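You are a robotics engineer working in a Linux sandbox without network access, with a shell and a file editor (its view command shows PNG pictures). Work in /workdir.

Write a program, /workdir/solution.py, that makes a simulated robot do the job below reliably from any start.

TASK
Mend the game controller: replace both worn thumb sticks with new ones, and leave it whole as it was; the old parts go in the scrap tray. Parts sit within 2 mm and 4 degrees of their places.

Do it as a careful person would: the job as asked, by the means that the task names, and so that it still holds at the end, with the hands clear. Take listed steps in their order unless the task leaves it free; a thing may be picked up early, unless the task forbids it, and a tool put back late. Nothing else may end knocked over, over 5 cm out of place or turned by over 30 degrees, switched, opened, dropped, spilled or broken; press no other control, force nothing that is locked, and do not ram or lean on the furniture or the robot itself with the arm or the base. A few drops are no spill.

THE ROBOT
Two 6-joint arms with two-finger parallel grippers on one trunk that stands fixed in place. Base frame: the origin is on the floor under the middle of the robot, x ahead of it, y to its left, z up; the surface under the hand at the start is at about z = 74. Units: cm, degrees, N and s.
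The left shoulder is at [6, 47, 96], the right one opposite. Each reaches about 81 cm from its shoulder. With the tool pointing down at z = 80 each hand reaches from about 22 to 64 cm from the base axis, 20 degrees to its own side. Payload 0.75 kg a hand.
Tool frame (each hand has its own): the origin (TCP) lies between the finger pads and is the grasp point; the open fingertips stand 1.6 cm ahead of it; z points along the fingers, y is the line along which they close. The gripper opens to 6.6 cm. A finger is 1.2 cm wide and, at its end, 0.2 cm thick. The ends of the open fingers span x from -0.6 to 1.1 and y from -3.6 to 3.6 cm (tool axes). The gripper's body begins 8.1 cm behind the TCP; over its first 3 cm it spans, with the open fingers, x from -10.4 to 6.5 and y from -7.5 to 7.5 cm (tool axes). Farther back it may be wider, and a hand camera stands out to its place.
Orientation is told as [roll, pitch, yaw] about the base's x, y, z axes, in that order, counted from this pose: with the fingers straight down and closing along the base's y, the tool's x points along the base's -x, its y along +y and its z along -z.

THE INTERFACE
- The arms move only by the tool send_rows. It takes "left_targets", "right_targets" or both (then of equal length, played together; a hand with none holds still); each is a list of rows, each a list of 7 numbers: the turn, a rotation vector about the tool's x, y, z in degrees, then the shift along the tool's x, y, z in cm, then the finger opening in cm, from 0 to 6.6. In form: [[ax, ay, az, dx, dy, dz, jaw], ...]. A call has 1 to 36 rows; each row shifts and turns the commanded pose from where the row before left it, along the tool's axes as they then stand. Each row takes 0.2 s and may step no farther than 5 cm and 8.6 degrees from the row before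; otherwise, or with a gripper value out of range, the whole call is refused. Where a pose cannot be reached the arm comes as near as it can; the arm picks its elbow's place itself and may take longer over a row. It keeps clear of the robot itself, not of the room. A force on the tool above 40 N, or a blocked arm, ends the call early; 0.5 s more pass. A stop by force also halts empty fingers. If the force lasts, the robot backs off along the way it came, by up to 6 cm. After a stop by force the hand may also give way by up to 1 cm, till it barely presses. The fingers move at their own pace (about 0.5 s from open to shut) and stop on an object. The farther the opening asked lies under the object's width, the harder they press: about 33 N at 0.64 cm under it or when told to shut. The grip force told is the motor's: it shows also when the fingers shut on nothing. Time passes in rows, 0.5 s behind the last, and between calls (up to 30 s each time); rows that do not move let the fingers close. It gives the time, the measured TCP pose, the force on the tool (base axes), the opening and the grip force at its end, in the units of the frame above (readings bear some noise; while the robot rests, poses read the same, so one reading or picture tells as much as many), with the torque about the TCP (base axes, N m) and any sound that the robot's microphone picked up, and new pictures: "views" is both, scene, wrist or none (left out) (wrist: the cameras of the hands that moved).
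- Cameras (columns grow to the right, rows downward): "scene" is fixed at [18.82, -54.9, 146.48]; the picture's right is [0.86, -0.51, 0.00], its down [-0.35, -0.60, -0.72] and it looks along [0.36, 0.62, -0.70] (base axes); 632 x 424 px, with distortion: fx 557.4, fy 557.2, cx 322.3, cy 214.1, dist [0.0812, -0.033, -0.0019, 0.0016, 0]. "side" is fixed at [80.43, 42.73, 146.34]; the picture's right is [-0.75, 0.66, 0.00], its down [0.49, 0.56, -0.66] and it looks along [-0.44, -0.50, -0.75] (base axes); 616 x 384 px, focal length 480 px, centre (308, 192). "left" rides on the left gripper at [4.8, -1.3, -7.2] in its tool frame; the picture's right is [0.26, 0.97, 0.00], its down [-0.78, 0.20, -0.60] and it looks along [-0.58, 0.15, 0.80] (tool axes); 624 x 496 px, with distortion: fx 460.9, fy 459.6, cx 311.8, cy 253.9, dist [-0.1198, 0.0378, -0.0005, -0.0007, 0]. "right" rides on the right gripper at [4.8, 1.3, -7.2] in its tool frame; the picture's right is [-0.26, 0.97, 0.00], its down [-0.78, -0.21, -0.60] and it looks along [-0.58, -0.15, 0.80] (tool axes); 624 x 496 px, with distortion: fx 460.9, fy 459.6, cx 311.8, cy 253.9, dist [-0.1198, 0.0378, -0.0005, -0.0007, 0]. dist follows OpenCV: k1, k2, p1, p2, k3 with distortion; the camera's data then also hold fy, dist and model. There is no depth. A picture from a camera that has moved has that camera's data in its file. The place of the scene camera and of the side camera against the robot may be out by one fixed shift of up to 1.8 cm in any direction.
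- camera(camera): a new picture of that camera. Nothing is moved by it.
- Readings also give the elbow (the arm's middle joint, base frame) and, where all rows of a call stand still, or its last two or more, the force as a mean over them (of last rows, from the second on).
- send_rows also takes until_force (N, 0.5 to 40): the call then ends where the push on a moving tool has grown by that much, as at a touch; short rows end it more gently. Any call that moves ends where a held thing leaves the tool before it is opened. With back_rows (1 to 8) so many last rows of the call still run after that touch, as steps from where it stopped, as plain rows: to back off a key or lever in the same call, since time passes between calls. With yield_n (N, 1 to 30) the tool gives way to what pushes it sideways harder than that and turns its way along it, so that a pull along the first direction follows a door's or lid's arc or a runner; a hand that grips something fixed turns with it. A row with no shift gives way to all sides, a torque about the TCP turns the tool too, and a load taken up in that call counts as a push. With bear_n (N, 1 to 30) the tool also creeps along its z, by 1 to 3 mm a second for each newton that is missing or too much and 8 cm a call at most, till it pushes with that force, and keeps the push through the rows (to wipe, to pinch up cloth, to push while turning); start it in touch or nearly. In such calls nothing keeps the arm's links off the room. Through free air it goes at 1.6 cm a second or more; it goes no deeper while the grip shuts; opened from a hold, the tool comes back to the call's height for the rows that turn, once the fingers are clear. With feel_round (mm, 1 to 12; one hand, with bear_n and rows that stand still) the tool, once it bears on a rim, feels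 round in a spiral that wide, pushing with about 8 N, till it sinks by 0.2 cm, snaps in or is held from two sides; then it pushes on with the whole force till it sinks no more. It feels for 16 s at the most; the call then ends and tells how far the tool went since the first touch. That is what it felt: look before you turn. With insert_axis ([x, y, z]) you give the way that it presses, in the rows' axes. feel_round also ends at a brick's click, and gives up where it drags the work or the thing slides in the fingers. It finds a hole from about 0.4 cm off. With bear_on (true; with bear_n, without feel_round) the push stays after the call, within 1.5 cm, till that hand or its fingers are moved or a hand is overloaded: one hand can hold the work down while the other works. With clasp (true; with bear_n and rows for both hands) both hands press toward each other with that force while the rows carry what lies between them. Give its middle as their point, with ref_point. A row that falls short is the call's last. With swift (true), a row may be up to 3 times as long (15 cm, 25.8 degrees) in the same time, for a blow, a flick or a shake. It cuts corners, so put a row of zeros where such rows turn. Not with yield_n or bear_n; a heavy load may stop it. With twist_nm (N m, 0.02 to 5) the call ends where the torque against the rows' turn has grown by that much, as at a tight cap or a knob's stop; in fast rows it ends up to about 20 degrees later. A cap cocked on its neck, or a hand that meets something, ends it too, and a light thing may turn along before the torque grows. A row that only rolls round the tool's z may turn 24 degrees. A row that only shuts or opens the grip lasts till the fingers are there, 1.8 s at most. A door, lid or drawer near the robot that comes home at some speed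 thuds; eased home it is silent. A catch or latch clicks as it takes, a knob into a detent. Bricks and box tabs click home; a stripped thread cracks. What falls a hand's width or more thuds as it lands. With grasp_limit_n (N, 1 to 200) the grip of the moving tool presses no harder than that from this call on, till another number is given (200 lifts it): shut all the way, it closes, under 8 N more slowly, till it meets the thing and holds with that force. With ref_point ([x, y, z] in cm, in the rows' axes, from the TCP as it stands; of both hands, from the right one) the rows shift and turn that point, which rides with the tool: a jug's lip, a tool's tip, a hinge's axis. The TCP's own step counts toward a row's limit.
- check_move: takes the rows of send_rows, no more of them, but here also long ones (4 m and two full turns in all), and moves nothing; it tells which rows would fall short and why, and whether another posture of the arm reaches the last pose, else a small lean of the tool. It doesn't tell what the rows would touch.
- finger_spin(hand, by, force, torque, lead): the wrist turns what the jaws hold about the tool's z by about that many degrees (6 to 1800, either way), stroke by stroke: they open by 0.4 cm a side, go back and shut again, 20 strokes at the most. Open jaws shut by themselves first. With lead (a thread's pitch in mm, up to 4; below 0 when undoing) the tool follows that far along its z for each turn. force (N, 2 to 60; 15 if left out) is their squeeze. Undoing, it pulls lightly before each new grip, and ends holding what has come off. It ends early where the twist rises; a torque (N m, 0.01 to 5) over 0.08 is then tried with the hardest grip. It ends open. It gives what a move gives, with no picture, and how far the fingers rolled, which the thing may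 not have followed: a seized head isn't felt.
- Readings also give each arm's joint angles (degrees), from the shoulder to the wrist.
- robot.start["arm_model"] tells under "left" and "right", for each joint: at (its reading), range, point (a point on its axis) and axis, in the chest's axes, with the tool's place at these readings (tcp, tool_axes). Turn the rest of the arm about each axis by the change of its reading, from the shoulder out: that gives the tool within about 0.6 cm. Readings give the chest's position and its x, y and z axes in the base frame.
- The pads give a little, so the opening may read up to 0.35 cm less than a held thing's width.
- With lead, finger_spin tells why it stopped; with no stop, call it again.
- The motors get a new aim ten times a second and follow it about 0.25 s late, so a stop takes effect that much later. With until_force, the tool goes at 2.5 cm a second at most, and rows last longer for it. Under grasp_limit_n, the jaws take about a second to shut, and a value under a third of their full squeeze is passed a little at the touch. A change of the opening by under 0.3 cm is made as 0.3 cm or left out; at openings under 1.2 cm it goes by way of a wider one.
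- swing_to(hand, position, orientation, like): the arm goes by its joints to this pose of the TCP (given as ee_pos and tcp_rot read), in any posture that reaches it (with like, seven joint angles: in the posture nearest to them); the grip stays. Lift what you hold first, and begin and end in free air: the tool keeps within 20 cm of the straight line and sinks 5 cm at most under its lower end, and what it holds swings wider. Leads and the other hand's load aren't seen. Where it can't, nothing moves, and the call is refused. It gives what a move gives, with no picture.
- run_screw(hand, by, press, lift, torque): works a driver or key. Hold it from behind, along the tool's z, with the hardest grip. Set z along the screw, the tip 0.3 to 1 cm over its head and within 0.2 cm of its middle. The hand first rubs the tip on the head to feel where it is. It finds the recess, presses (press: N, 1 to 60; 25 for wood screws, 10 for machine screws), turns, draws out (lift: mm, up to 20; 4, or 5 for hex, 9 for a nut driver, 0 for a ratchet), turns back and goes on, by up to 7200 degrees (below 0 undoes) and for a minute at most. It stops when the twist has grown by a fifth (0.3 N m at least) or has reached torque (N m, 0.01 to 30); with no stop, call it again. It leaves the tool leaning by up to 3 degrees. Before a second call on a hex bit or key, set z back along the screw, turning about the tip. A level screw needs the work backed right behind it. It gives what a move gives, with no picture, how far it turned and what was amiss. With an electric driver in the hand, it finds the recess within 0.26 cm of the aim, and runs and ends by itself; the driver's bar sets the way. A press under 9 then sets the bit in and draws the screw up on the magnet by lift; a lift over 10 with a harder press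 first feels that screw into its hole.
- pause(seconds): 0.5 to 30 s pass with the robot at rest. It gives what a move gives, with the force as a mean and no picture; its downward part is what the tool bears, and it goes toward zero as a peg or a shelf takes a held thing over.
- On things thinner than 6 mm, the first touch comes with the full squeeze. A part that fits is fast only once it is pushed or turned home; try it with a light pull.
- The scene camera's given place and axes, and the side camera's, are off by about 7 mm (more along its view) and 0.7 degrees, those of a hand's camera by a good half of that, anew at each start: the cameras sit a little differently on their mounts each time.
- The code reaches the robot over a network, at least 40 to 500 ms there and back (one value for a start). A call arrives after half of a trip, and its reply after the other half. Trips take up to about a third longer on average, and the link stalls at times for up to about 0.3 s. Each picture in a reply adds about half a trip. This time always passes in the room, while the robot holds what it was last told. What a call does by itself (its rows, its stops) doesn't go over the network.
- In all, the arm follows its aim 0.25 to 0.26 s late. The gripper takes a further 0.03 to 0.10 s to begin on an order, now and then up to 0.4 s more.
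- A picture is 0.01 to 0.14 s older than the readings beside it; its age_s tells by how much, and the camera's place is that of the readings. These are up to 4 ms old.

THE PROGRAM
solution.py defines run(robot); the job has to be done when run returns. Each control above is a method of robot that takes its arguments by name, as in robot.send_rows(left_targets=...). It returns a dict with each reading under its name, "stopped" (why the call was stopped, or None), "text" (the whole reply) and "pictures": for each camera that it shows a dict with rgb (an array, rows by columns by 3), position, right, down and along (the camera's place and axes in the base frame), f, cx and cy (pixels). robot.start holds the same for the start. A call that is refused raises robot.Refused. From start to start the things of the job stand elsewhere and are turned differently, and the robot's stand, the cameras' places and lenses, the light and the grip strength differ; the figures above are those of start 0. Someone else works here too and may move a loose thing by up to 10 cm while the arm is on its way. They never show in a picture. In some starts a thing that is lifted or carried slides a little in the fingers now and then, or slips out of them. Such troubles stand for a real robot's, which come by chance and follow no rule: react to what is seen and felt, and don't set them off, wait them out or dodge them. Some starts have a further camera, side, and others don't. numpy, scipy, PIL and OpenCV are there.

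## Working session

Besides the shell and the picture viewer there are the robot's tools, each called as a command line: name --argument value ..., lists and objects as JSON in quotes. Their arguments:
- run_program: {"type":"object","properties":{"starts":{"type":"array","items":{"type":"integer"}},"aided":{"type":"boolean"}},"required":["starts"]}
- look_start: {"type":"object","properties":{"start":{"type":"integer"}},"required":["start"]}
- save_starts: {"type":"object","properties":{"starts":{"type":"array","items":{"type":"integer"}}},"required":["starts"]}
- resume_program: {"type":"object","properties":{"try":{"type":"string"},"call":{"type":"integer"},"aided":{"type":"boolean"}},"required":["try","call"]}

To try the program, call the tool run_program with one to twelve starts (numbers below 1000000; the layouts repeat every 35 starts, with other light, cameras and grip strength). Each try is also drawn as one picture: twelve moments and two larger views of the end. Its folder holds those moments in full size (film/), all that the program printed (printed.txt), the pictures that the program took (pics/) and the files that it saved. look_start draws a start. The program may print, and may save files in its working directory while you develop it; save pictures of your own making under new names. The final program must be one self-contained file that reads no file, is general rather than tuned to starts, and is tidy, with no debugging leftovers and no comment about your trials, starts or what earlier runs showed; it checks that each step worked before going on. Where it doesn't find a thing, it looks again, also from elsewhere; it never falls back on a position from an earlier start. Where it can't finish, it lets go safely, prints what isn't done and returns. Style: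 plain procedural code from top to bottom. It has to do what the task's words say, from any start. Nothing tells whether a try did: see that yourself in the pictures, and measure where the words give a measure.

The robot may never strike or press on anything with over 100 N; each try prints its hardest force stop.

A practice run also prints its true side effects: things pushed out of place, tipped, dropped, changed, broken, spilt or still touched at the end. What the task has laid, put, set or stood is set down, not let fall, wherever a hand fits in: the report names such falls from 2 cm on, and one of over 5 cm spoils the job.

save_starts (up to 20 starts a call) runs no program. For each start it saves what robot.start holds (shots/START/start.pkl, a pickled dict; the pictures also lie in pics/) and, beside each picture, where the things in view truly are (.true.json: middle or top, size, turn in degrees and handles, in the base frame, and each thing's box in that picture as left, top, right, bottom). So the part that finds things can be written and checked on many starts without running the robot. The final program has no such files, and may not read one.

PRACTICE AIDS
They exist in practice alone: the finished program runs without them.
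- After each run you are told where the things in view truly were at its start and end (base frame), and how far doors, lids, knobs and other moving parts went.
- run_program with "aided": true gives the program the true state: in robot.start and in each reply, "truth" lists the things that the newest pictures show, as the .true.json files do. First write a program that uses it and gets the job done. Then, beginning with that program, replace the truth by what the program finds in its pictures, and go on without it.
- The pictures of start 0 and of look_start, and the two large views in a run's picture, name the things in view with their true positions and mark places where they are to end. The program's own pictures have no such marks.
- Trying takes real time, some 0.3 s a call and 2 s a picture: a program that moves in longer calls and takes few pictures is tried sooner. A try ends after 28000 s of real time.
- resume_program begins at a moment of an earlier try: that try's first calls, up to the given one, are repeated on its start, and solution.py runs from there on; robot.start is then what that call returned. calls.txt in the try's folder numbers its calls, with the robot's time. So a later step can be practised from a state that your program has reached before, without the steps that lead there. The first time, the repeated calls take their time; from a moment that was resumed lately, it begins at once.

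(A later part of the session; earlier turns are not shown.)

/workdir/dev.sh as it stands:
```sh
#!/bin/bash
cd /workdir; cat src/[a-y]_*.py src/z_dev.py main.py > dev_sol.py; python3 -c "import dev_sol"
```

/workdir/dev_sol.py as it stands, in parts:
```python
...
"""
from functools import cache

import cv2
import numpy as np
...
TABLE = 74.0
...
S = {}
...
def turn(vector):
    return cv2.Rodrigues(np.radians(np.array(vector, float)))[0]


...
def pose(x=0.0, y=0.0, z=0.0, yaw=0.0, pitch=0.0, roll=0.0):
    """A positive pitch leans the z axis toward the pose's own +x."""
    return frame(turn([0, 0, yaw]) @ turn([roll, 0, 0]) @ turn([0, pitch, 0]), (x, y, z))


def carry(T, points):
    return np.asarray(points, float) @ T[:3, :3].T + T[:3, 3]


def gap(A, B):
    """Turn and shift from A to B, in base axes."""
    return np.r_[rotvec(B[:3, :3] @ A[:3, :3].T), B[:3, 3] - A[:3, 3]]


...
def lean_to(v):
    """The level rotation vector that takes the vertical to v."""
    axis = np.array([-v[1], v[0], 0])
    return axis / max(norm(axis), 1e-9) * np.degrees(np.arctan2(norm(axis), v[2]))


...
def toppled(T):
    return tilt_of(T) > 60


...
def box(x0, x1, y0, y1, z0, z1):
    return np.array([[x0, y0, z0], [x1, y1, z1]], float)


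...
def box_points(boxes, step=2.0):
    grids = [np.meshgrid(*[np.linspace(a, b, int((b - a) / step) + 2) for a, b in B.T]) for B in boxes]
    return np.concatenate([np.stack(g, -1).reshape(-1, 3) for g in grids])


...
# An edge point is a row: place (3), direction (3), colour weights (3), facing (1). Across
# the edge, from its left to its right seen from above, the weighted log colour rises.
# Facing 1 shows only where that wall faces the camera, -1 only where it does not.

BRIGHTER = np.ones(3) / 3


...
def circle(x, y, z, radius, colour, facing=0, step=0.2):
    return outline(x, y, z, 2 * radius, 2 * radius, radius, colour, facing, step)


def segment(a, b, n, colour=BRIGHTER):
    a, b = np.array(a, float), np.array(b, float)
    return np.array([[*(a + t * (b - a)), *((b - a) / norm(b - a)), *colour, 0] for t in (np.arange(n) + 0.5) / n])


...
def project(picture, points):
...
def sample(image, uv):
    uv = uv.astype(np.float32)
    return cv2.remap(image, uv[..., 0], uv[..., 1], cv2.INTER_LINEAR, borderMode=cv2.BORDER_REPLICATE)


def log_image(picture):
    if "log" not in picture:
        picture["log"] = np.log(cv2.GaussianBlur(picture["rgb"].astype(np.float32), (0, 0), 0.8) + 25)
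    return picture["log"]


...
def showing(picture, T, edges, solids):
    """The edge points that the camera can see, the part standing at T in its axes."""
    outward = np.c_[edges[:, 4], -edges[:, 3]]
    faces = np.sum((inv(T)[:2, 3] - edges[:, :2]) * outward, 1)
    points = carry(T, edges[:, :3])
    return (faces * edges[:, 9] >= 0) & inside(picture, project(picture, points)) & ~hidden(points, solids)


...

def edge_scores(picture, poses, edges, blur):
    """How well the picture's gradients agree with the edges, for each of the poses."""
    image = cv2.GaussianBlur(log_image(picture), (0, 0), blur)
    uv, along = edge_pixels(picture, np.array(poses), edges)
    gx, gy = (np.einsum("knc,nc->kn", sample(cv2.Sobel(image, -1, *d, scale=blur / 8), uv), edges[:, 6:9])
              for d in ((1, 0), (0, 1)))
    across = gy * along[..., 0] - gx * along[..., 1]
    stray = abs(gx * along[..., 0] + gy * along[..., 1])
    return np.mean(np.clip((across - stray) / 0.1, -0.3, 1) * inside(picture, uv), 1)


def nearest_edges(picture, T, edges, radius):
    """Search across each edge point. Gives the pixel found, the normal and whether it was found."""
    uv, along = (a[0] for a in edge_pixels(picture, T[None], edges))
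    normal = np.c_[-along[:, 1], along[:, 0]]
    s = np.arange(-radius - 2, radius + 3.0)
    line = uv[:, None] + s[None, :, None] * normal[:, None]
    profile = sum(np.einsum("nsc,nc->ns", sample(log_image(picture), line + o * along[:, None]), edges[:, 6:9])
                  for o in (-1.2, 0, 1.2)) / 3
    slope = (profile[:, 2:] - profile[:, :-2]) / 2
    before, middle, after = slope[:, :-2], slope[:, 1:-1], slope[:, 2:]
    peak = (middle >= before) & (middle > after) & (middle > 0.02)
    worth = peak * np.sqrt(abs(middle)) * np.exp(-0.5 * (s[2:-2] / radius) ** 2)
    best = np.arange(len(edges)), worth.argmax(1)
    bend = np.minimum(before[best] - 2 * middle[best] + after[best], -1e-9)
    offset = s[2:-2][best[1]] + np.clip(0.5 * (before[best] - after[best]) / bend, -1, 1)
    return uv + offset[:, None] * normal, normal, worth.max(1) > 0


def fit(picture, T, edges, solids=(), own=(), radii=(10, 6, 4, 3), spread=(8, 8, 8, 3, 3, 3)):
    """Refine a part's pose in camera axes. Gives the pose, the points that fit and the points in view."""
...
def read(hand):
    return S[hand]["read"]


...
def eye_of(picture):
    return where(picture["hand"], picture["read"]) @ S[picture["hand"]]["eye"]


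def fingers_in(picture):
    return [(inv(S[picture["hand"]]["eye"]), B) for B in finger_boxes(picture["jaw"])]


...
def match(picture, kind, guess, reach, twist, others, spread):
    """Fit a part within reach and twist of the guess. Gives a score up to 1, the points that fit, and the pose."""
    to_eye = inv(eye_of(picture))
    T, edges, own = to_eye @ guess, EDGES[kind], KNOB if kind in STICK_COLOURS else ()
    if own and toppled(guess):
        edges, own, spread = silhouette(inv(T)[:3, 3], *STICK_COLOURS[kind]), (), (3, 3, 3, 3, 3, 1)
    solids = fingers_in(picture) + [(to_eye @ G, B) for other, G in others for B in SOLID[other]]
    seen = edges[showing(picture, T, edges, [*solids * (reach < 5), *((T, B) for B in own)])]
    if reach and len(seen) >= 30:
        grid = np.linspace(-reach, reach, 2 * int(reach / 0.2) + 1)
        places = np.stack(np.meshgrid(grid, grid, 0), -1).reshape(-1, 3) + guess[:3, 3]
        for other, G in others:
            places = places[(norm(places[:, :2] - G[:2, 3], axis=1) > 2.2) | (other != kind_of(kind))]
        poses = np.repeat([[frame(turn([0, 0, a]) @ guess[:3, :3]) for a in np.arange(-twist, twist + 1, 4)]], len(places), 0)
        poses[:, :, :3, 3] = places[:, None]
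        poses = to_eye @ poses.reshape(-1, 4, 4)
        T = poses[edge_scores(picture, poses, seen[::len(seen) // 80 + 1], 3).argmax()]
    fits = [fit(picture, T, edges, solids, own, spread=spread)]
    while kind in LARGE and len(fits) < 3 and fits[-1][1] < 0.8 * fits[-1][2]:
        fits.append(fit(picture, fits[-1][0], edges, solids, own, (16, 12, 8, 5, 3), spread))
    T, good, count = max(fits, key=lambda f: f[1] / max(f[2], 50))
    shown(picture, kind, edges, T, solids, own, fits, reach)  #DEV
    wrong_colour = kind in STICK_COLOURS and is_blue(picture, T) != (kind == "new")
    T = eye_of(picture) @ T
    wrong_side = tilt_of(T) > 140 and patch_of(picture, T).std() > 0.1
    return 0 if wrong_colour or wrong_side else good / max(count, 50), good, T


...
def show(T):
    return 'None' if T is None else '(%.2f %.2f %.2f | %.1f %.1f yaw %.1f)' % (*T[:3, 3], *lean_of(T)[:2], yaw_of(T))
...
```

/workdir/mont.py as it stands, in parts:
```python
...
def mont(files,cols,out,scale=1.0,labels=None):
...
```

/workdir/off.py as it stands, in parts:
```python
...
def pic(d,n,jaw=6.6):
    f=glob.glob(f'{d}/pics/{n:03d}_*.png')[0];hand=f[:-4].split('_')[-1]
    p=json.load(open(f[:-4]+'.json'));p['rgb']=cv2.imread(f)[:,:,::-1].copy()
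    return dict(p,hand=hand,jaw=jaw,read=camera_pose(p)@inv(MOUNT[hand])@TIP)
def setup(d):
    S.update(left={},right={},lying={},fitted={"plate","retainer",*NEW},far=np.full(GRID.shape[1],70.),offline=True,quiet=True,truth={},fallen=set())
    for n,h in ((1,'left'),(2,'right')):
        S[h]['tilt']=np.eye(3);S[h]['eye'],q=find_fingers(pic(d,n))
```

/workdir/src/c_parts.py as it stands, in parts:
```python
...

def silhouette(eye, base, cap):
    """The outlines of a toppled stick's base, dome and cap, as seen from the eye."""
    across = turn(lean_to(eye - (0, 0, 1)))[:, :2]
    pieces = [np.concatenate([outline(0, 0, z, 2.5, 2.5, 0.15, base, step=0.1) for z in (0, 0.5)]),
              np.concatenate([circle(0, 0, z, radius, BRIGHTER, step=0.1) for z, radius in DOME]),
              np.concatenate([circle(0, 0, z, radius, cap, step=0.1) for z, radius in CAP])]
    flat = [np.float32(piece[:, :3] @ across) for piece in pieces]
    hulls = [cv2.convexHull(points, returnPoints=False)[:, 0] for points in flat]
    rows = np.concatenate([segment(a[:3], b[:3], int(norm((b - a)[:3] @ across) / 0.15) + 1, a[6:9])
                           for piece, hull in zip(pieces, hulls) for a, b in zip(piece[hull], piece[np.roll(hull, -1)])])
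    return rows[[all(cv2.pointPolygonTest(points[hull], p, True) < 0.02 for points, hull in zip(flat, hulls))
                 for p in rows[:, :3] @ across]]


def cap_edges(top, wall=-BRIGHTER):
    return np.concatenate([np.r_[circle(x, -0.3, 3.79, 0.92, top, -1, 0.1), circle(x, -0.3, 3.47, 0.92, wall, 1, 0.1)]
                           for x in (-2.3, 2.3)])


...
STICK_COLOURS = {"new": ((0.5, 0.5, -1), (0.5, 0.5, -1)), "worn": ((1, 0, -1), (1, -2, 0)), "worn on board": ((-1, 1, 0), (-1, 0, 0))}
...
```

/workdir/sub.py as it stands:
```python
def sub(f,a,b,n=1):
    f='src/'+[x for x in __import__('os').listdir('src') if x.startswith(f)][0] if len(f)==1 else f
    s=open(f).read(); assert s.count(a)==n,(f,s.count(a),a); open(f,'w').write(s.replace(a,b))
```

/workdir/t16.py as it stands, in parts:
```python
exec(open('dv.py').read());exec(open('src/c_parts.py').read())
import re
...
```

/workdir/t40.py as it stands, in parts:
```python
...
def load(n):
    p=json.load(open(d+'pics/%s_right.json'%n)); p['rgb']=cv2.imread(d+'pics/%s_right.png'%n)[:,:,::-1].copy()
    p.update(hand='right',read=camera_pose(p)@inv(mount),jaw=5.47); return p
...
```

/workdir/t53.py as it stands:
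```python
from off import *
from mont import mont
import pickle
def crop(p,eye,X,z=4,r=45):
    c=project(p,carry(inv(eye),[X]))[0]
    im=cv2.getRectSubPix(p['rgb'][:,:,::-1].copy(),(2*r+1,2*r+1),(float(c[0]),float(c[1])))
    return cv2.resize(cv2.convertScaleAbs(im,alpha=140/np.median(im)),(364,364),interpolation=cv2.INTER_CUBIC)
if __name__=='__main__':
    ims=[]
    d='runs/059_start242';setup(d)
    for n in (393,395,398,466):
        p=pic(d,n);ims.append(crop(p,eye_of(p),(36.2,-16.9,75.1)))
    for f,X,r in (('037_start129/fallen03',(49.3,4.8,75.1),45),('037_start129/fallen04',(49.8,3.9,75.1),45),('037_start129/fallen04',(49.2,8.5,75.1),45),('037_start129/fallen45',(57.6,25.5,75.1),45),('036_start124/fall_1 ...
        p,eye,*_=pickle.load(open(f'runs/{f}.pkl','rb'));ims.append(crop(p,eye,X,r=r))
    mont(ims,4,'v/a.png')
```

View /workdir/v/a.png

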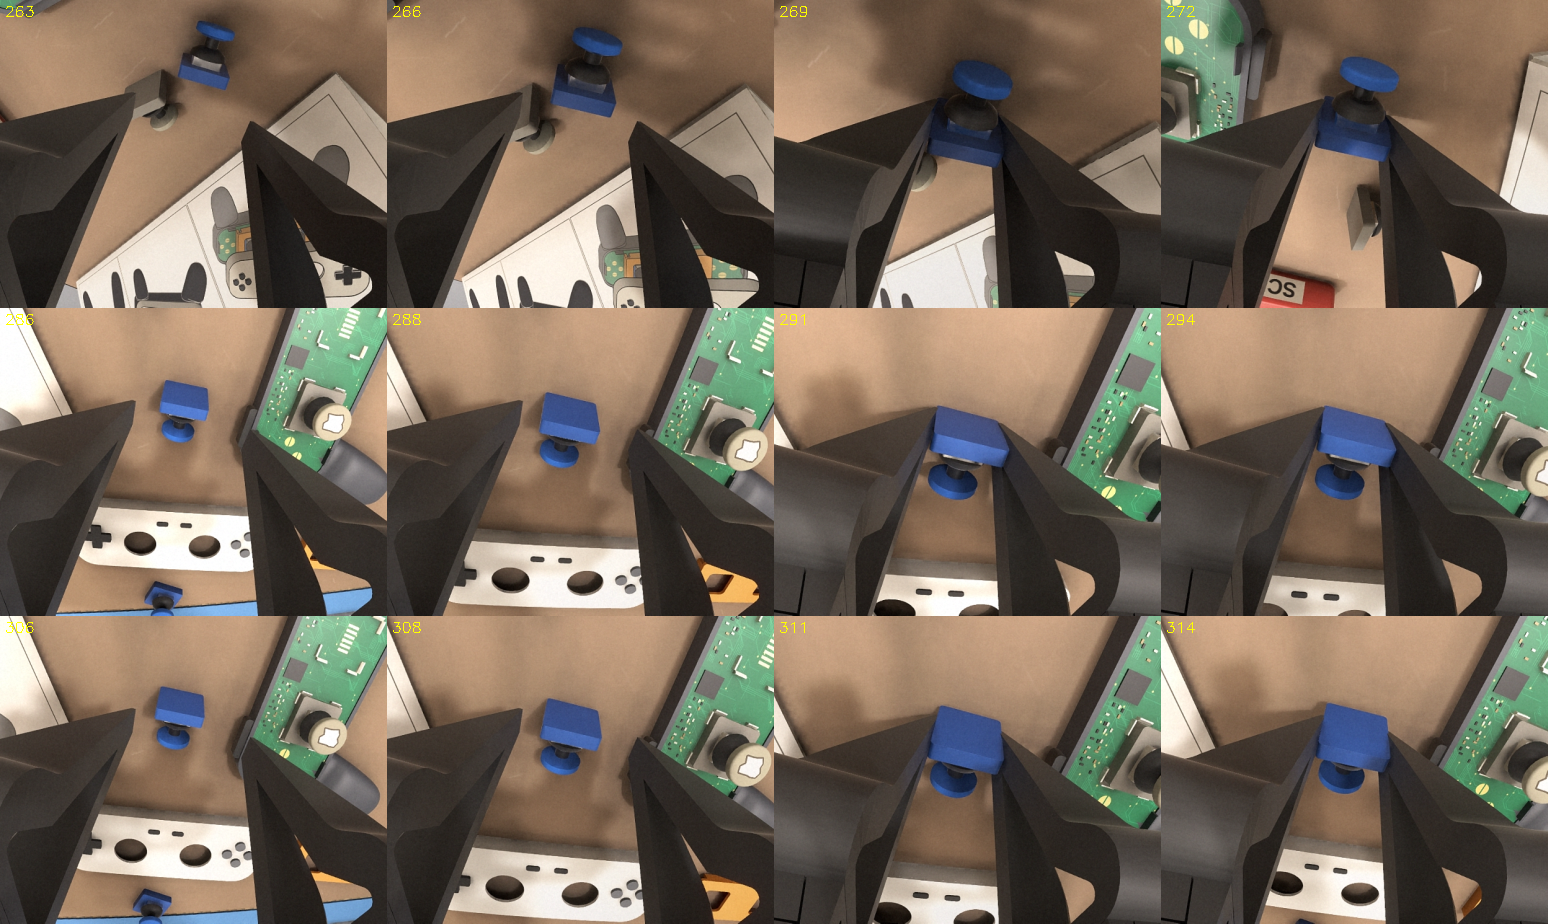

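```bash
cd /workdir && cp src_v6/* src/ && python3 - <<'E'
from sub import sub
sub('b','''# the edge, from its left to its right seen from above, the weighted log colour rises.
''','''# the edge, from its left to its right seen from above, the weighted log colour rises; with no
# weights, it changes in any way.
''')
sub('b','''BRIGHTER = np.ones(3) / 3
''','''BRIGHTER, CHANGING = np.ones(3) / 3, np.zeros(3)
''')
sub('b','''def edge_scores(''','''def weighed(change, edges):
    """Changes of colour, with the edge points on the last axis but one, as each point weighs them."""
    rise, free = np.einsum("...nc,nc->...n", change, edges[:, 6:9]), ~edges[:, 6:9].any(1)
    rise[..., free] = 0.8 * norm(change[..., free, :], axis=-1)
    return rise


def edge_scores(''')
sub('b','''    gx, gy = (np.einsum("knc,nc->kn", sample(cv2.Sobel(image, -1, *d, scale=blur / 8), uv), edges[:, 6:9])
              for d in ((1, 0), (0, 1)))
    across = gy * along[..., 0] - gx * along[..., 1]
    stray = abs(gx * along[..., 0] + gy * along[..., 1])
''','''    gx, gy = (sample(cv2.Sobel(image, -1, *d, scale=blur / 8), uv) for d in ((1, 0), (0, 1)))
    across = weighed(gy * along[..., :1] - gx * along[..., 1:], edges)
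    stray = abs(weighed(gx * along[..., :1] + gy * along[..., 1:], edges))
''')
sub('b','''    line = uv[:, None] + s[None, :, None] * normal[:, None]
    profile = sum(np.einsum("nsc,nc->ns", sample(log_image(picture), line + o * along[:, None]), edges[:, 6:9])
                  for o in (-1.2, 0, 1.2)) / 3
    slope = (profile[:, 2:] - profile[:, :-2]) / 2
''','''    profile = sum(sample(log_image(picture), uv + s[:, None, None] * normal + o * along) for o in (-1.2, 0, 1.2)) / 3
    slope = weighed((profile[2:] - profile[:-2]) / 2, edges).T
''')
s=open('src/c_parts.py').read()
a=s.index('def silhouette');b=s.index('def cap_edges')
s=s[:a]+'''# The heights and radii of a stick's dome, stem and cap.
ROUNDS = (((0.5, 0.85), (0.9, 0.85), (1.25, 0.68), (1.5, 0.3)), ((1.5, 0.27), (2.07, 0.27)), ((2.1, 0.92), (2.36, 0.92)))


def wireframe(eye):
    """The edges of a toppled stick as seen from the eye: its base's faces and the outlines of its round pieces."""
    view = eye - (0, 0, 1)
    across = turn(lean_to(view))[:, :2]

    def flat(points):
        return np.float32((points[:, :3] - eye) @ across / ((eye - points[:, :3]) @ view)[:, None] * (view @ view))
    base = box(-1.25, 1.25, -1.25, 1.25, 0, 0.5)
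    pieces = [box_points([base], 3), *(np.concatenate([circle(0, 0, *ring, BRIGHTER, step=0.1)[:, :3] for ring in rings]) for rings in ROUNDS)]
    hulls = [piece[cv2.convexHull(flat(piece), returnPoints=False)[:, 0]] for piece in pieces]
    sides = [list(zip(hull, np.roll(hull, -1, 0))) for hull in hulls]
    sides[0] = [(a, b) for a, b in combinations(pieces[0], 2)
                if np.sum(a != b) == 1 and np.any((a == b) & ((eye - a) * (a - base.mean(0)) > 0))]
    rows, nearness = [], [-abs(hull[:, 2].mean() - eye[2]) for hull in hulls]
    for k, colour in enumerate((CHANGING, BRIGHTER, BRIGHTER, CHANGING)):
        points = np.concatenate([segment(a, b, int(np.ptp(flat(np.array([a, b])), axis=0).sum() / 0.15) + 1, colour) for a, b in sides[k]])
        covers = [flat(hull) for j, hull in enumerate(hulls) if j != k and (nearness[j] > nearness[k] or {j, k} == {1, 2})]
        rows += [row for row, p in zip(points, flat(points)) if all(cv2.pointPolygonTest(c, p, True) < -0.04 for c in covers)]
    return np.array(rows)


'''+s[b:]
open('src/c_parts.py','w').write(s)
sub('a','from functools import cache\n','from functools import cache\nfrom itertools import combinations\n')
sub('e','''    if own and toppled(guess):
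        edges, own, spread = silhouette(inv(T)[:3, 3], *STICK_COLOURS[kind]), (), (3, 3, 3, 3, 3, 1)
''','''    lying = own and toppled(guess)
    if lying:
        edges, own, spread = wireframe(inv(T)[:3, 3]), (), (3, 3, 3, 3, 3, 1)
''')
sub('e','''    fits = [fit(picture, T, edges, solids, own, spread=spread)]
''','''    if lying:
        T = fit(picture, T, wireframe(inv(T)[:3, 3]), solids, own, (5, 3), spread)[0]
        edges = wireframe(inv(T)[:3, 3])
    fits = [fit(picture, T, edges, solids, own, (3, 2) if lying else (10, 6, 4, 3), spread)]
''')
E
./dev.sh && cat > t54.py <<'E'
from t53 import *
import time
def draw(p,T,E=None):
    Tc=inv(eye_of(p))@T;c=project(p,carry(Tc,[(0,0,1.2)]))[0].astype(int)
    E=wireframe(inv(Tc)[:3,3]) if E is None else E
    r=int(2.6*460/norm(Tc[:3,3]));z=360/(2*r+1)
    im=cv2.getRectSubPix(p['rgb'][:,:,::-1].copy(),(2*r+1,2*r+1),(float(c[0]),float(c[1])))
    im=cv2.resize(cv2.convertScaleAbs(im,alpha=130/np.median(im)),(360,360),interpolation=cv2.INTER_CUBIC)
    q,n,ok=nearest_edges(p,Tc,E,3);uv=project(p,carry(Tc,E[:,:3]));ok&=norm(q-uv,axis=1)<1.2
    for (u,v),g in zip((uv-c+r+0.5)*z,ok): cv2.circle(im,(int(u),int(v)),2,(0,255,0) if g else (0,0,255),-1)
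    return im
if __name__=='__main__':
    ims=[];labs=[]
    for d,cases in (('runs/059_start242',[(n,36,-17,'worn',4) for n in (393,395,398,466)]),('runs/037_start129',[(263,49.8,3.9,'worn',3),(263,49.2,8.5,'new',3),(266,49.2,8.5,'new',3),(269,49.2,8.5,'new',3),(286,48.8,11.3,'new',3),(288,48.8,11.3,'new',3),(291,48.8,11.3,'new',3),(311,48.8,11.3,'new',3)])):
        setup(d)
        for n,x,y,kind,reach in cases:
            p=pic(d,n,{269:2.3,291:2.3,311:2.3}.get(n,6.6 if 'd242' in d or n>390 else 4.4));t=time.time()
            r=[match(p,kind,pose(x,y,TABLE)@pose(z=1.4,yaw=a,pitch=100),reach,0,[],(15,15,15,3,3,1)) for a in range(0,360,15)]
            r.sort(key=lambda m:-m[0]);other=[m for m in r if norm(gap(m[2],r[0][2])[:3])>40][0]
            print(n,[('%.2f'%m[0],m[1],show(m[2])) for m in (r[0],other)],'%.1fs'%(time.time()-t))
            ims.append(draw(p,r[0][2]));labs.append('%d %.2f'%(n,r[0][0]))
    mont(ims,4,'v/a.png',1,labs)
E
python3 t54.py
```

```text
393 [('0.71', 124, '(35.62 -17.02 73.72 | -90.6 -51.3 yaw 119.3)'), ('0.52', 93, '(34.73 -15.32 76.61 | 87.1 53.4 yaw -61.9)')] 4.6s
395 [('0.77', 150, '(35.69 -17.14 74.96 | -80.0 -46.3 yaw 122.0)'), ('0.57', 111, '(30.55 -18.31 64.02 | 6.3 111.7 yaw -4.1)')] 3.7s
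398 [('0.68', 133, '(34.74 -17.88 69.95 | -78.8 -64.8 yaw 120.9)'), ('0.61', 108, '(36.18 -16.50 75.46 | 93.1 -27.2 yaw -110.4)')] 3.7s
466 [('0.69', 122, '(36.02 -17.41 74.87 | -74.1 -50.4 yaw 125.3)'), ('0.57', 100, '(35.69 -16.23 70.38 | 17.3 -96.6 yaw -175.5)')] 3.8s
263 [('0.57', 94, '(48.93 3.29 74.89 | 17.9 98.0 yaw -14.5)'), ('0.39', 51, '(49.50 4.78 75.10 | 83.3 52.8 yaw -55.6)')] 3.0s
263 [('0.46', 82, '(49.63 7.22 75.85 | -72.9 -68.0 yaw 130.2)'), ('0.45', 89, '(50.00 8.90 75.59 | 67.0 -72.9 yaw -131.4)')] 3.0s
266 [('0.41', 75, '(49.63 7.38 75.85 | -71.2 -72.7 yaw 132.9)'), ('0.39', 47, '(49.71 7.37 75.22 | 76.8 70.7 yaw -44.4)')] 3.0s
269 [('0.45', 45, '(49.68 7.37 75.27 | 71.9 76.5 yaw -45.2)'), ('0.39', 47, '(48.76 5.35 75.25 | -4.2 98.1 yaw 6.8)')] 3.0s
286 [('0.62', 113, '(48.29 9.59 76.12 | -101.7 23.4 yaw 75.5)'), ('0.35', 62, '(48.98 12.33 75.89 | 101.8 -21.0 yaw -108.0)')] 2.8s
288 [('0.53', 98, '(48.39 9.90 75.46 | -99.6 21.4 yaw 78.2)'), ('0.39', 68, '(48.53 10.72 76.45 | 103.7 -20.9 yaw -102.4)')] 2.9s
291 [('0.52', 89, '(48.09 10.02 75.59 | -94.8 24.0 yaw 73.6)'), ('0.37', 31, '(50.64 10.26 75.55 | -87.1 -52.6 yaw 122.3)')] 3.0s
311 [('0.51', 87, '(48.27 9.98 75.55 | -100.6 23.3 yaw 74.3)'), ('0.34', 33, '(47.93 10.75 75.26 | -87.0 -46.1 yaw 116.0)')] 2.8s
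```

View /workdir/v/a.png

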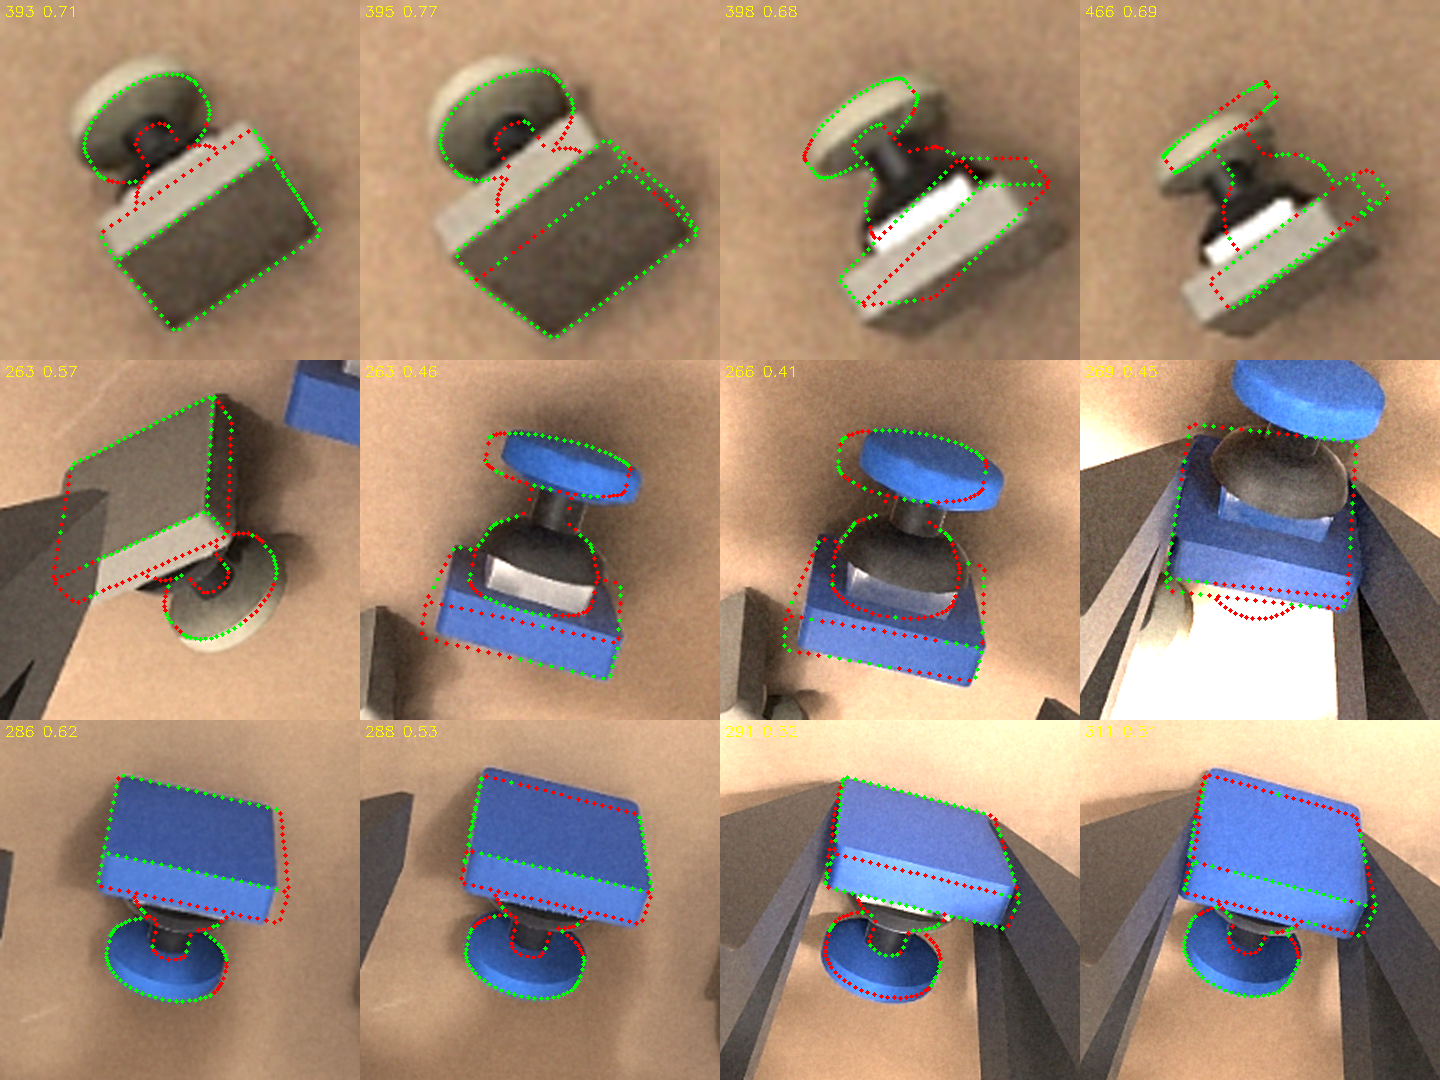

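```bash
cd /workdir && grep -h -A12 "new thumb" shots/0/pics/*left*.true.json | head -30; python3 - <<'E'
import json,glob
for f in glob.glob('shots/0/pics/*.true.json')[:2]:
    t=json.load(open(f))
    for x in (t if isinstance(t,list) else t.get('things',t)):
        if 'stick' in str(x): print(x)
E
cat > t55.py <<'E'
from t54 import *
from scipy.optimize import minimize
from itertools import combinations
def wf(eye,q):
    L,W,H,z0,c0,c1,cr,sr,dr,dz=q
    view = eye - (0, 0, 1)
    across = turn(lean_to(view))[:, :2]
    def flat(points):
        return np.float32((points[:, :3] - eye) @ across / ((eye - points[:, :3]) @ view)[:, None] * (view @ view))
    base = box(-L/2, L/2, -W/2, W/2, z0, H)
    R=([(dz+dr*np.sin(a),dr*np.cos(a)) for a in np.radians([0,20,40,55,70])],((dz+dr*0.94,sr),(c0,sr)),((c0,cr),(c1,cr)))
    pieces = [box_points([base], 3), *(np.concatenate([circle(0, 0, *ring, BRIGHTER, step=0.1)[:, :3] for ring in rings]) for rings in R)]
    hulls = [piece[cv2.convexHull(flat(piece), returnPoints=False)[:, 0]] for piece in pieces]
    sides = [list(zip(hull, np.roll(hull, -1, 0))) for hull in hulls]
    sides[0] = [(a, b) for a, b in combinations(pieces[0], 2)
                if np.sum(a != b) == 1 and np.any((a == b) & ((eye - a) * (a - base.mean(0)) > 0))]
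    rows, nearness = [], [-abs(hull[:, 2].mean() - eye[2]) for hull in hulls]
    for k, colour in enumerate((CHANGING, BRIGHTER, BRIGHTER, CHANGING)):
        points = np.concatenate([segment(a, b, int(np.ptp(flat(np.array([a, b])), axis=0).sum() / 0.15) + 1, colour) for a, b in sides[k]])
        covers = [flat(hull) for j, hull in enumerate(hulls) if j != k and (nearness[j] > nearness[k] or {j, k} == {1, 2})]
        rows += [row for row, p in zip(points, flat(points)) if all(cv2.pointPolygonTest(c, p, True) < -0.04 for c in covers)]
    return np.array(rows)
d='runs/037_start129';setup(d)
C=[(263,(49.63,7.22,75.85),130),(266,(49.63,7.38,75.85),132),(269,(49.63,7.38,75.85),132),(286,(48.29,9.59,76.1),75.5),(288,(48.39,9.9,75.5),78),(291,(48.09,10.02,75.6),74),(306,(48.3,9.7,76),75),(311,(48.27,9.98,75.55),74)]
ps=[pic(d,n,{269:2.3,291:2.3,311:2.3}.get(n,4.4)) for n,*_ in C]
Ts=[inv(eye_of(p))@pose(*X,yaw,103) for p,(n,X,yaw) in zip(ps,C)]
q=np.array([2.61,2.41,0.6,0,2.1,2.4,0.92,0.3,0.88,0.8])
def total(q,refit=False,radii=(3,2)):
    s=0
    for k,p in enumerate(ps):
        T=Ts[k];E=wf(inv(T)[:3,3],q)
        T,g,c=fit(p,T,E,fingers_in(p),(),radii,(5,5,5,3,3,3))
        E=E[showing(p,T,E,fingers_in(p))]
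        px,n,ok=nearest_edges(p,T,E,4);m=np.sum((project(p,carry(T,E[:,:3]))-px)*n,1)
        s+=np.mean(ok/(1+(m/1.2)**2))
        if refit: Ts[k]=T
    return s/len(ps)
for _ in range(3): print(total(q,True,(12,8,5,3)))
for step in (0.06,0.04,0.03,0.02):
    best=total(q,True,(6,4,3))
    for i in range(len(q)):
        if i==5: continue
        for sg in (1,-1):
            ch=False
            while True:
                r=q.copy();r[i]+=sg*step;v=total(r)
                if v>best: q,best,ch=r,v,True
                else: break
            if ch: break
    print(step,best,q,flush=True)
total(q,True)
ims=[draw(p,eye_of(p)@T,wf(inv(T)[:3,3],q)) for p,T in zip(ps,Ts)]
for p,T in zip(ps,Ts): print(show(eye_of(p)@T))
mont(ims,4,'v/a.png')
E
timeout 550 python3 t55.py
```

```text
{"time_s": 0.0, "things": [{"name": "game controller", "centre": [40.0, 9.0, 75.1], "size": [14.9, 11.0, 2.1], "yaw": -131.0, "tilt": 0, "foot_top_z": [74.0, 76.1], "box": [33, -12, 244, 167]}, {"name": "new thumb stick", "centre": [52.6, 27.0, 75.3], "size": [2.6, 2.4, 2.5], "yaw": -88.0, "tilt": 0, "foot_top_z": [74.0, 76.5], "box": [315, 256, 351, 296]}, {"name": "new thumb stick", "centre": [59.1, 6.4, 75.3], "size": [2.6, 2.4, 2.5], "yaw": -71.0, "tilt": 0, "foot_top_z": [74.0, 76.5], "box": [75, 269, 114, 307]}, {"name": "stick retainer", "centre": [41.6, 7.6, 75.7], "size": [8.3, 3.7, 0.8], "yaw": -131.0, "tilt": 0, "foot_top_z": [75.3, 76.1], "box": [49, 56, 80, 93]}, {"name": "controller faceplate", "centre": [41.8, 7.4, 76.1], "size": [14.0, 5.4, 1.3], "yaw": -131.0, "tilt": 0, "foot_top_z": [75.4, 76.7], "box": [-13, -6, 185, 195]}, {"name": "worn thumb stick", "centre": [43.1, 9.4, 76.6], "size": [2.6, 2.4, 2.5], "yaw": -131.0, "tilt": 0, "foot_top_z": [75.3, 77.8]}, {"name": "worn thumb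 stick", "centre": [40.1, 5.9, 76.6], "size": [2.6, 2.4, 2.5], "yaw": -131.0, "tilt": 0, "foot_top_z": [75.3, 77.8], "box": [39, 57, 81, 95]}, {"name": "scrap", "top": [53.8, -22.0, 74.4], "size": [12.4, 12.4], "yaw": -90.0}, {"name": "phone frame", "centre": [37.6, 41.0, 75.4], "size": [12.3, 5.7, 0.6], "yaw": -90.0, "tilt": 0, "foot_top_z": [75.1, 75.7], "box": [480, 88, 640, 203]}, {"name": "flat battery", "centre": [46.8, 41.0, 75.4], "size": [5.7, 5.3, 0.5], "yaw": -90.0, "tilt": 0, "foot_top_z": [75.1, 75.6]}, {"name": "large parts rest", "centre": [46.8, 41.0, 74.9], "size": [16.0, 27.0, 1.8], "yaw": -90.0, "tilt": 0, "foot_top_z": [74.0, 75.8], "box": [375, 53, 639, 354]}, {"name": "phone back shell", "centre": [56.0, 41.0, 75.5], "size": [12.6, 6.0, 0.8], "yaw": -90.0, "tilt": 0, "foot_top_z": [75.1, 75.9], "box": [400, 298, 550, 365]}, {"name": "scrap tray", "centre": [53.8, -22.0, 75.4], "size": [13.0, 13.0, 2.8], "yaw": -90.0, "tilt": 0, "foot_top_z": [74.0, 76.8]}]}
{'name': 'new thumb stick', 'centre': [52.6, 27.0, 75.3], 'size': [2.6, 2.4, 2.5], 'yaw': -88.0, 'tilt': 0, 'foot_top_z': [74.0, 76.5], 'box': [364, 342, 387, 366]}
{'name': 'new thumb stick', 'centre': [59.1, 6.4, 75.3], 'size': [2.6, 2.4, 2.5], 'yaw': -71.0, 'tilt': 0, 'foot_top_z': [74.0, 76.5], 'box': [247, 278, 267, 299]}
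{'name': 'stick retainer', 'centre': [41.6, 7.6, 75.7], 'size': [8.3, 3.7, 0.8], 'yaw': -131.0, 'tilt': 0, 'foot_top_z': [75.3, 76.1]}
{'name': 'worn thumb stick', 'centre': [43.1, 9.4, 76.6], 'size': [2.6, 2.4, 2.5], 'yaw': -131.0, 'tilt': 0, 'foot_top_z': [75.3, 77.8], 'box': [333, 231, 345, 245]}
{'name': 'worn thumb stick', 'centre': [40.1, 5.9, 76.6], 'size': [2.6, 2.4, 2.5], 'yaw': -131.0, 'tilt': 0, 'foot_top_z': [75.3, 77.8], 'box': [332, 211, 343, 224]}
{'name': 'new thumb stick', 'centre': [52.6, 27.0, 75.3], 'size': [2.6, 2.4, 2.5], 'yaw': -88.0, 'tilt': 0, 'foot_top_z': [74.0, 76.5], 'box': [263, 157, 279, 175]}
{'name': 'new thumb stick', 'centre': [59.1, 6.4, 75.3], 'size': [2.6, 2.4, 2.5], 'yaw': -71.0, 'tilt': 0, 'foot_top_z': [74.0, 76.5], 'box': [344, 207, 362, 227]}
{'name': 'stick retainer', 'centre': [41.6, 7.6, 75.7], 'size': [8.3, 3.7, 0.8], 'yaw': -131.0, 'tilt': 0, 'foot_top_z': [75.3, 76.1]}
{'name': 'worn thumb stick', 'centre': [43.1, 9.4, 76.6], 'size': [2.6, 2.4, 2.5], 'yaw': -131.0, 'tilt': 0, 'foot_top_z': [75.3, 77.8], 'box': [260, 223, 273, 237]}
{'name': 'worn thumb stick', 'centre': [40.1, 5.9, 76.6], 'size': [2.6, 2.4, 2.5], 'yaw': -131.0, 'tilt': 0, 'foot_top_z': [75.3, 77.8], 'box': [253, 242, 266, 256]}
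0.7312414279318445
0.7348274092698708
0.7351446790318102
0.06 0.7843339958430665 [2.73 2.35 0.6  0.   2.1  2.4  0.92 0.3  0.7  0.86]
0.04 0.7849111697341873 [2.73 2.35 0.6  0.   2.1  2.4  0.92 0.3  0.7  0.86]
0.03 0.7866588786684726 [2.64 2.35 0.6  0.   2.1  2.4  0.92 0.3  0.7  0.86]
0.02 0.7978883284541318 [ 2.68  2.37  0.6  -0.02  2.1   2.4   0.92  0.28  0.72  0.88]
(49.71 7.11 75.55 | -80.5 -61.8 yaw 128.2)
(49.69 7.25 75.64 | -80.6 -62.2 yaw 128.7)
(49.69 7.34 75.68 | -81.7 -62.5 yaw 129.2)
(48.37 9.66 75.77 | -101.2 20.8 yaw 78.4)
(48.43 9.76 75.71 | -101.1 20.2 yaw 79.1)
(48.14 9.93 75.65 | -90.3 22.2 yaw 74.0)
(48.45 9.58 75.73 | -101.8 17.8 yaw 79.9)
(48.33 9.86 75.69 | -102.1 19.5 yaw 80.5)
```

View /workdir/v/a.png

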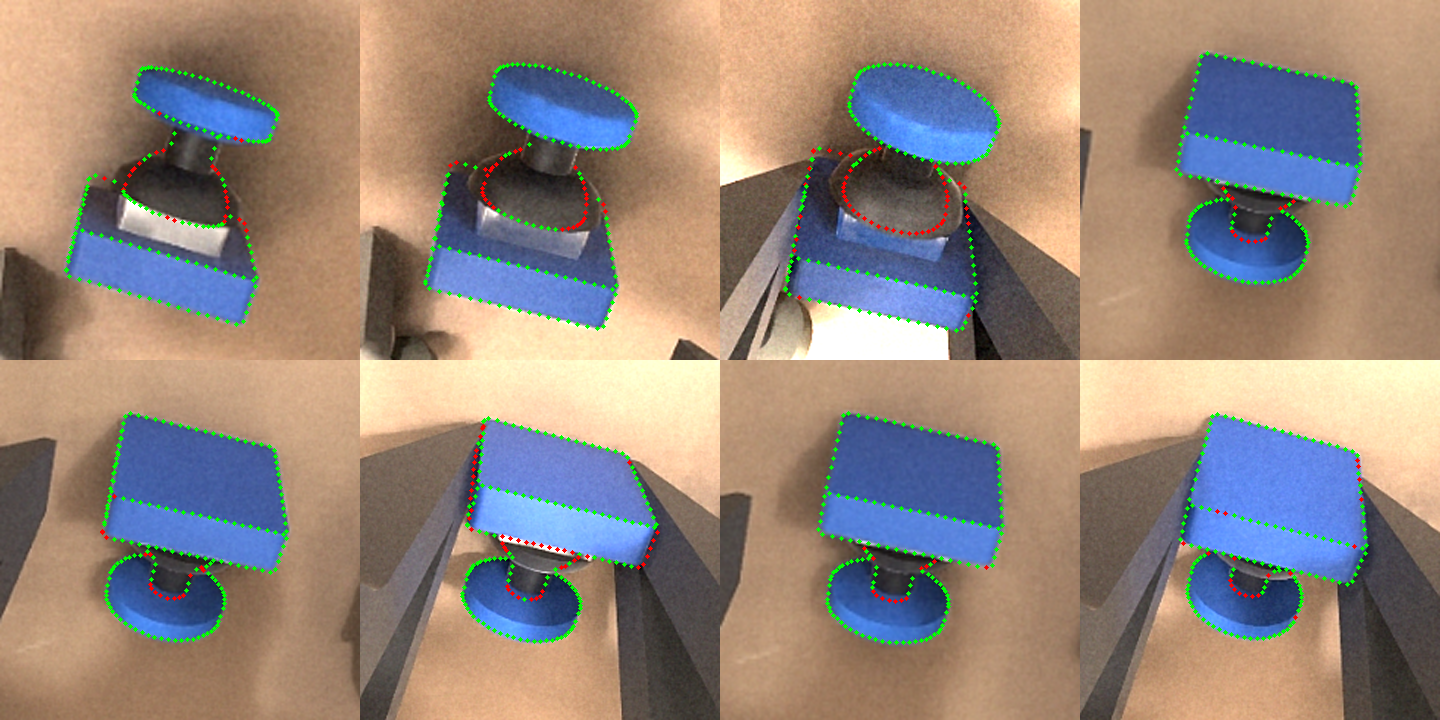

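```bash
cd /workdir && python3 - <<'E'
from sub import sub
sub('c','''(((0.5, 0.85), (0.9, 0.85), (1.25, 0.68), (1.5, 0.3)), ((1.5, 0.27), (2.07, 0.27)), ((2.1, 0.92), (2.36, 0.92)))''','''(((0.8, 0.75), (1.02, 0.9), (1.27, 0.76), (1.5, 0.35)), ((1.5, 0.3), (2.07, 0.3)), ((2.07, 0.92), (2.39, 0.92)))''')
sub('c','def wireframe(eye):','def wireframe(eye, length=2.5, width=2.5):')
sub('c','base = box(-1.25, 1.25, -1.25, 1.25, 0, 0.5)','base = box(-length / 2, length / 2, -width / 2, width / 2, -0.07, 0.55)')
sub('e','''    if lying:
        T = fit(picture, T, wireframe(inv(T)[:3, 3]), solids, own, (5, 3), spread)[0]
        edges = wireframe(inv(T)[:3, 3])
    fits = [fit(picture, T, edges, solids, own, (3, 2) if lying else (10, 6, 4, 3), spread)]
''','''    if lying:
        fits = [fit_toppled(picture, T, sides, solids) for sides in ((2.64, 2.39), (2.39, 2.64))]
    else:
        fits = [fit(picture, T, edges, solids, own, spread=spread)]
''')
sub('e','''        edges, own, spread = wireframe(inv(T)[:3, 3]), (), (3, 3, 3, 3, 3, 1)
''','''        edges, own = wireframe(inv(T)[:3, 3]), ()
''')
sub('e','''seen[::len(seen) // 80 + 1], 3).argmax()]''','''seen[::len(seen) // 80 + 1], S.get('bl', 2) if lying else 3).argmax()]''')
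sub('e','''def match(''','''def fit_toppled(picture, T, sides, solids):
    """Fit a toppled stick, whose outline changes as the fit turns it. The search across its edges is kept short of the next edge."""
    for reach in (0.2, 0.1):
        radius = int(reach * picture["f"] / T[2, 3]) + 1
        T, good, count = fit(picture, T, wireframe(inv(T)[:3, 3], *sides), solids, (), (radius, radius, 2), (3, 3, 3, 0.5, 0.5, 0.5))
    return T, good, count


def match(''')
E
./dev.sh; sed -i 's/^if __name__.*/import sys;S["bl"]=float(sys.argv[1]) if len(sys.argv)>1 else 2\n&/' t54.py; python3 t54.py 3; python3 t54.py 1.5;  python3 t54.py 2
```

```text
393 [('0.68', 113, '(35.98 -17.54 75.10 | -75.7 -43.1 yaw 120.8)'), ('0.52', 110, '(34.58 -17.55 74.45 | -50.5 78.0 yaw 34.5)')] 5.1s
395 [('0.86', 160, '(36.05 -17.34 76.30 | -86.4 -51.1 yaw 121.3)'), ('0.48', 87, '(34.75 -16.11 74.89 | 78.4 72.8 yaw -53.1)')] 5.4s
398 [('0.73', 153, '(35.51 -17.73 73.94 | -78.6 -43.2 yaw 116.3)'), ('0.60', 113, '(36.17 -16.53 75.38 | 92.1 -29.5 yaw -110.6)')] 5.2s
466 [('0.54', 102, '(36.53 -15.97 75.10 | 28.9 -97.7 yaw -160.0)'), ('0.54', 104, '(35.61 -17.81 74.92 | -95.5 -26.3 yaw 103.3)')] 5.1s
263 [('0.82', 145, '(48.83 3.62 75.37 | 16.6 95.2 yaw -14.9)'), ('0.39', 62, '(48.68 4.48 75.42 | 71.6 61.2 yaw -46.6)')] 4.3s
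263 [('0.77', 146, '(49.73 7.11 75.47 | -80.9 -62.3 yaw 128.3)'), ('0.45', 81, '(48.88 8.13 74.16 | 56.1 83.7 yaw -30.2)')] 4.4s
266 [('0.79', 156, '(49.71 7.24 75.58 | -80.9 -62.4 yaw 128.8)'), ('0.50', 86, '(49.22 7.89 75.35 | 78.2 56.5 yaw -55.3)')] 4.4s
269 [('0.71', 135, '(49.69 7.34 75.66 | -82.1 -62.8 yaw 129.6)'), ('0.55', 70, '(49.83 7.37 75.47 | 78.9 59.6 yaw -54.8)')] 3.7s
286 [('0.86', 140, '(48.38 9.73 75.64 | -101.8 20.9 yaw 78.3)'), ('0.38', 66, '(49.02 12.67 75.75 | 101.3 -20.7 yaw -103.7)')] 3.8s
288 [('0.88', 160, '(48.43 9.83 75.63 | -101.7 20.4 yaw 78.9)'), ('0.32', 63, '(49.76 10.37 75.67 | -0.7 -98.6 yaw 170.0)')] 3.5s
291 [('0.86', 141, '(48.15 10.00 75.58 | -90.8 22.1 yaw 74.8)'), ('0.44', 60, '(46.40 12.51 74.36 | -14.0 97.1 yaw 7.5)')] 3.1s
311 [('0.87', 138, '(48.34 9.92 75.64 | -102.9 19.7 yaw 80.4)'), ('0.43', 23, '(50.09 12.77 75.58 | 73.1 73.1 yaw -46.1)')] 3.8s
393 [('0.89', 142, '(35.96 -17.47 75.94 | -87.2 -50.3 yaw 120.4)'), ('0.53', 110, '(36.98 -16.58 75.89 | 45.6 -87.1 yaw -149.4)')] 4.9s
395 [('0.86', 159, '(36.07 -17.36 76.34 | -86.3 -51.1 yaw 121.4)'), ('0.49', 95, '(34.62 -16.15 75.20 | 51.6 86.9 yaw -33.0)')] 3.8s
398 [('0.73', 153, '(35.51 -17.73 73.94 | -78.6 -43.2 yaw 116.3)'), ('0.60', 113, '(36.17 -16.53 75.38 | 92.1 -29.5 yaw -110.6)')] 5.0s
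466 [('0.66', 141, '(35.66 -17.66 74.44 | -80.3 -41.9 yaw 112.6)'), ('0.52', 103, '(34.11 -15.90 75.25 | 29.2 98.2 yaw -17.9)')] 5.0s
263 [('0.85', 142, '(48.74 3.67 75.62 | 14.0 98.6 yaw -10.0)'), ('0.40', 48, '(49.89 2.61 76.22 | -10.3 -102.9 yaw 173.8)')] 4.0s
263 [('0.77', 146, '(49.73 7.11 75.47 | -80.9 -62.3 yaw 128.3)'), ('0.43', 76, '(49.24 8.62 75.10 | 78.4 71.8 yaw -49.5)')] 4.1s
266 [('0.79', 156, '(49.71 7.24 75.58 | -80.9 -62.4 yaw 128.8)'), ('0.50', 86, '(49.22 7.89 75.35 | 78.2 56.5 yaw -55.3)')] 4.0s
269 [('0.73', 130, '(49.69 7.34 75.66 | -82.0 -62.9 yaw 129.5)'), ('0.55', 70, '(49.83 7.37 75.47 | 78.9 59.6 yaw -54.8)')] 3.7s
286 [('0.86', 140, '(48.38 9.73 75.64 | -101.8 20.9 yaw 78.3)'), ('0.38', 66, '(49.02 12.67 75.75 | 101.3 -20.7 yaw -103.7)')] 3.7s
288 [('0.88', 160, '(48.43 9.83 75.63 | -101.7 20.4 yaw 78.9)'), ('0.35', 63, '(48.69 11.45 74.18 | 105.9 -21.7 yaw -102.8)')] 3.8s
291 [('0.86', 141, '(48.15 10.00 75.58 | -90.8 22.1 yaw 74.8)'), ('0.44', 60, '(46.40 12.51 74.36 | -14.0 97.1 yaw 7.5)')] 3.7s
311 [('0.87', 138, '(48.34 9.92 75.64 | -102.9 19.7 yaw 80.4)'), ('0.43', 23, '(50.09 12.77 75.58 | 73.1 73.1 yaw -46.1)')] 3.6s
393 [('0.68', 113, '(35.98 -17.54 75.10 | -75.7 -43.1 yaw 120.8)'), ('0.55', 96, '(34.78 -14.97 75.65 | 89.1 50.9 yaw -61.7)')] 4.6s
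395 [('0.86', 160, '(36.05 -17.34 76.30 | -86.4 -51.1 yaw 121.3)'), ('0.49', 95, '(34.62 -16.15 75.20 | 51.6 86.9 yaw -33.0)')] 4.4s
398 [('0.73', 153, '(35.51 -17.73 73.94 | -78.6 -43.2 yaw 116.3)'), ('0.60', 113, '(36.17 -16.53 75.38 | 92.1 -29.5 yaw -110.6)')] 4.2s
466 [('0.66', 141, '(35.66 -17.66 74.44 | -80.3 -41.9 yaw 112.6)'), ('0.51', 104, '(36.13 -16.54 74.88 | 94.6 -28.8 yaw -101.7)')] 4.2s
263 [('0.85', 142, '(48.74 3.67 75.62 | 14.0 98.6 yaw -10.0)'), ('0.40', 55, '(48.60 4.46 75.84 | 74.9 61.4 yaw -50.5)')] 3.6s
263 [('0.77', 146, '(49.73 7.11 75.47 | -80.9 -62.3 yaw 128.3)'), ('0.43', 76, '(49.24 8.62 75.10 | 78.4 71.8 yaw -49.5)')] 3.6s
266 [('0.79', 156, '(49.71 7.24 75.58 | -80.9 -62.4 yaw 128.8)'), ('0.50', 86, '(49.22 7.89 75.35 | 78.2 56.5 yaw -55.3)')] 3.6s
269 [('0.71', 135, '(49.69 7.34 75.66 | -82.1 -62.8 yaw 129.6)'), ('0.55', 70, '(49.83 7.37 75.47 | 78.9 59.6 yaw -54.8)')] 3.6s
286 [('0.86', 140, '(48.38 9.73 75.64 | -101.8 20.9 yaw 78.3)'), ('0.38', 66, '(49.02 12.67 75.75 | 101.3 -20.7 yaw -103.7)')] 3.4s
288 [('0.88', 160, '(48.43 9.83 75.63 | -101.7 20.4 yaw 78.9)'), ('0.35', 63, '(48.69 11.45 74.18 | 105.9 -21.7 yaw -102.8)')] 3.6s
291 [('0.86', 141, '(48.15 10.00 75.58 | -90.8 22.1 yaw 74.8)'), ('0.44', 60, '(46.40 12.51 74.36 | -14.0 97.1 yaw 7.5)')] 3.5s
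311 [('0.87', 138, '(48.34 9.92 75.64 | -102.9 19.7 yaw 80.4)'), ('0.43', 23, '(50.09 12.77 75.58 | 73.1 73.1 yaw -46.1)')] 3.5s
```

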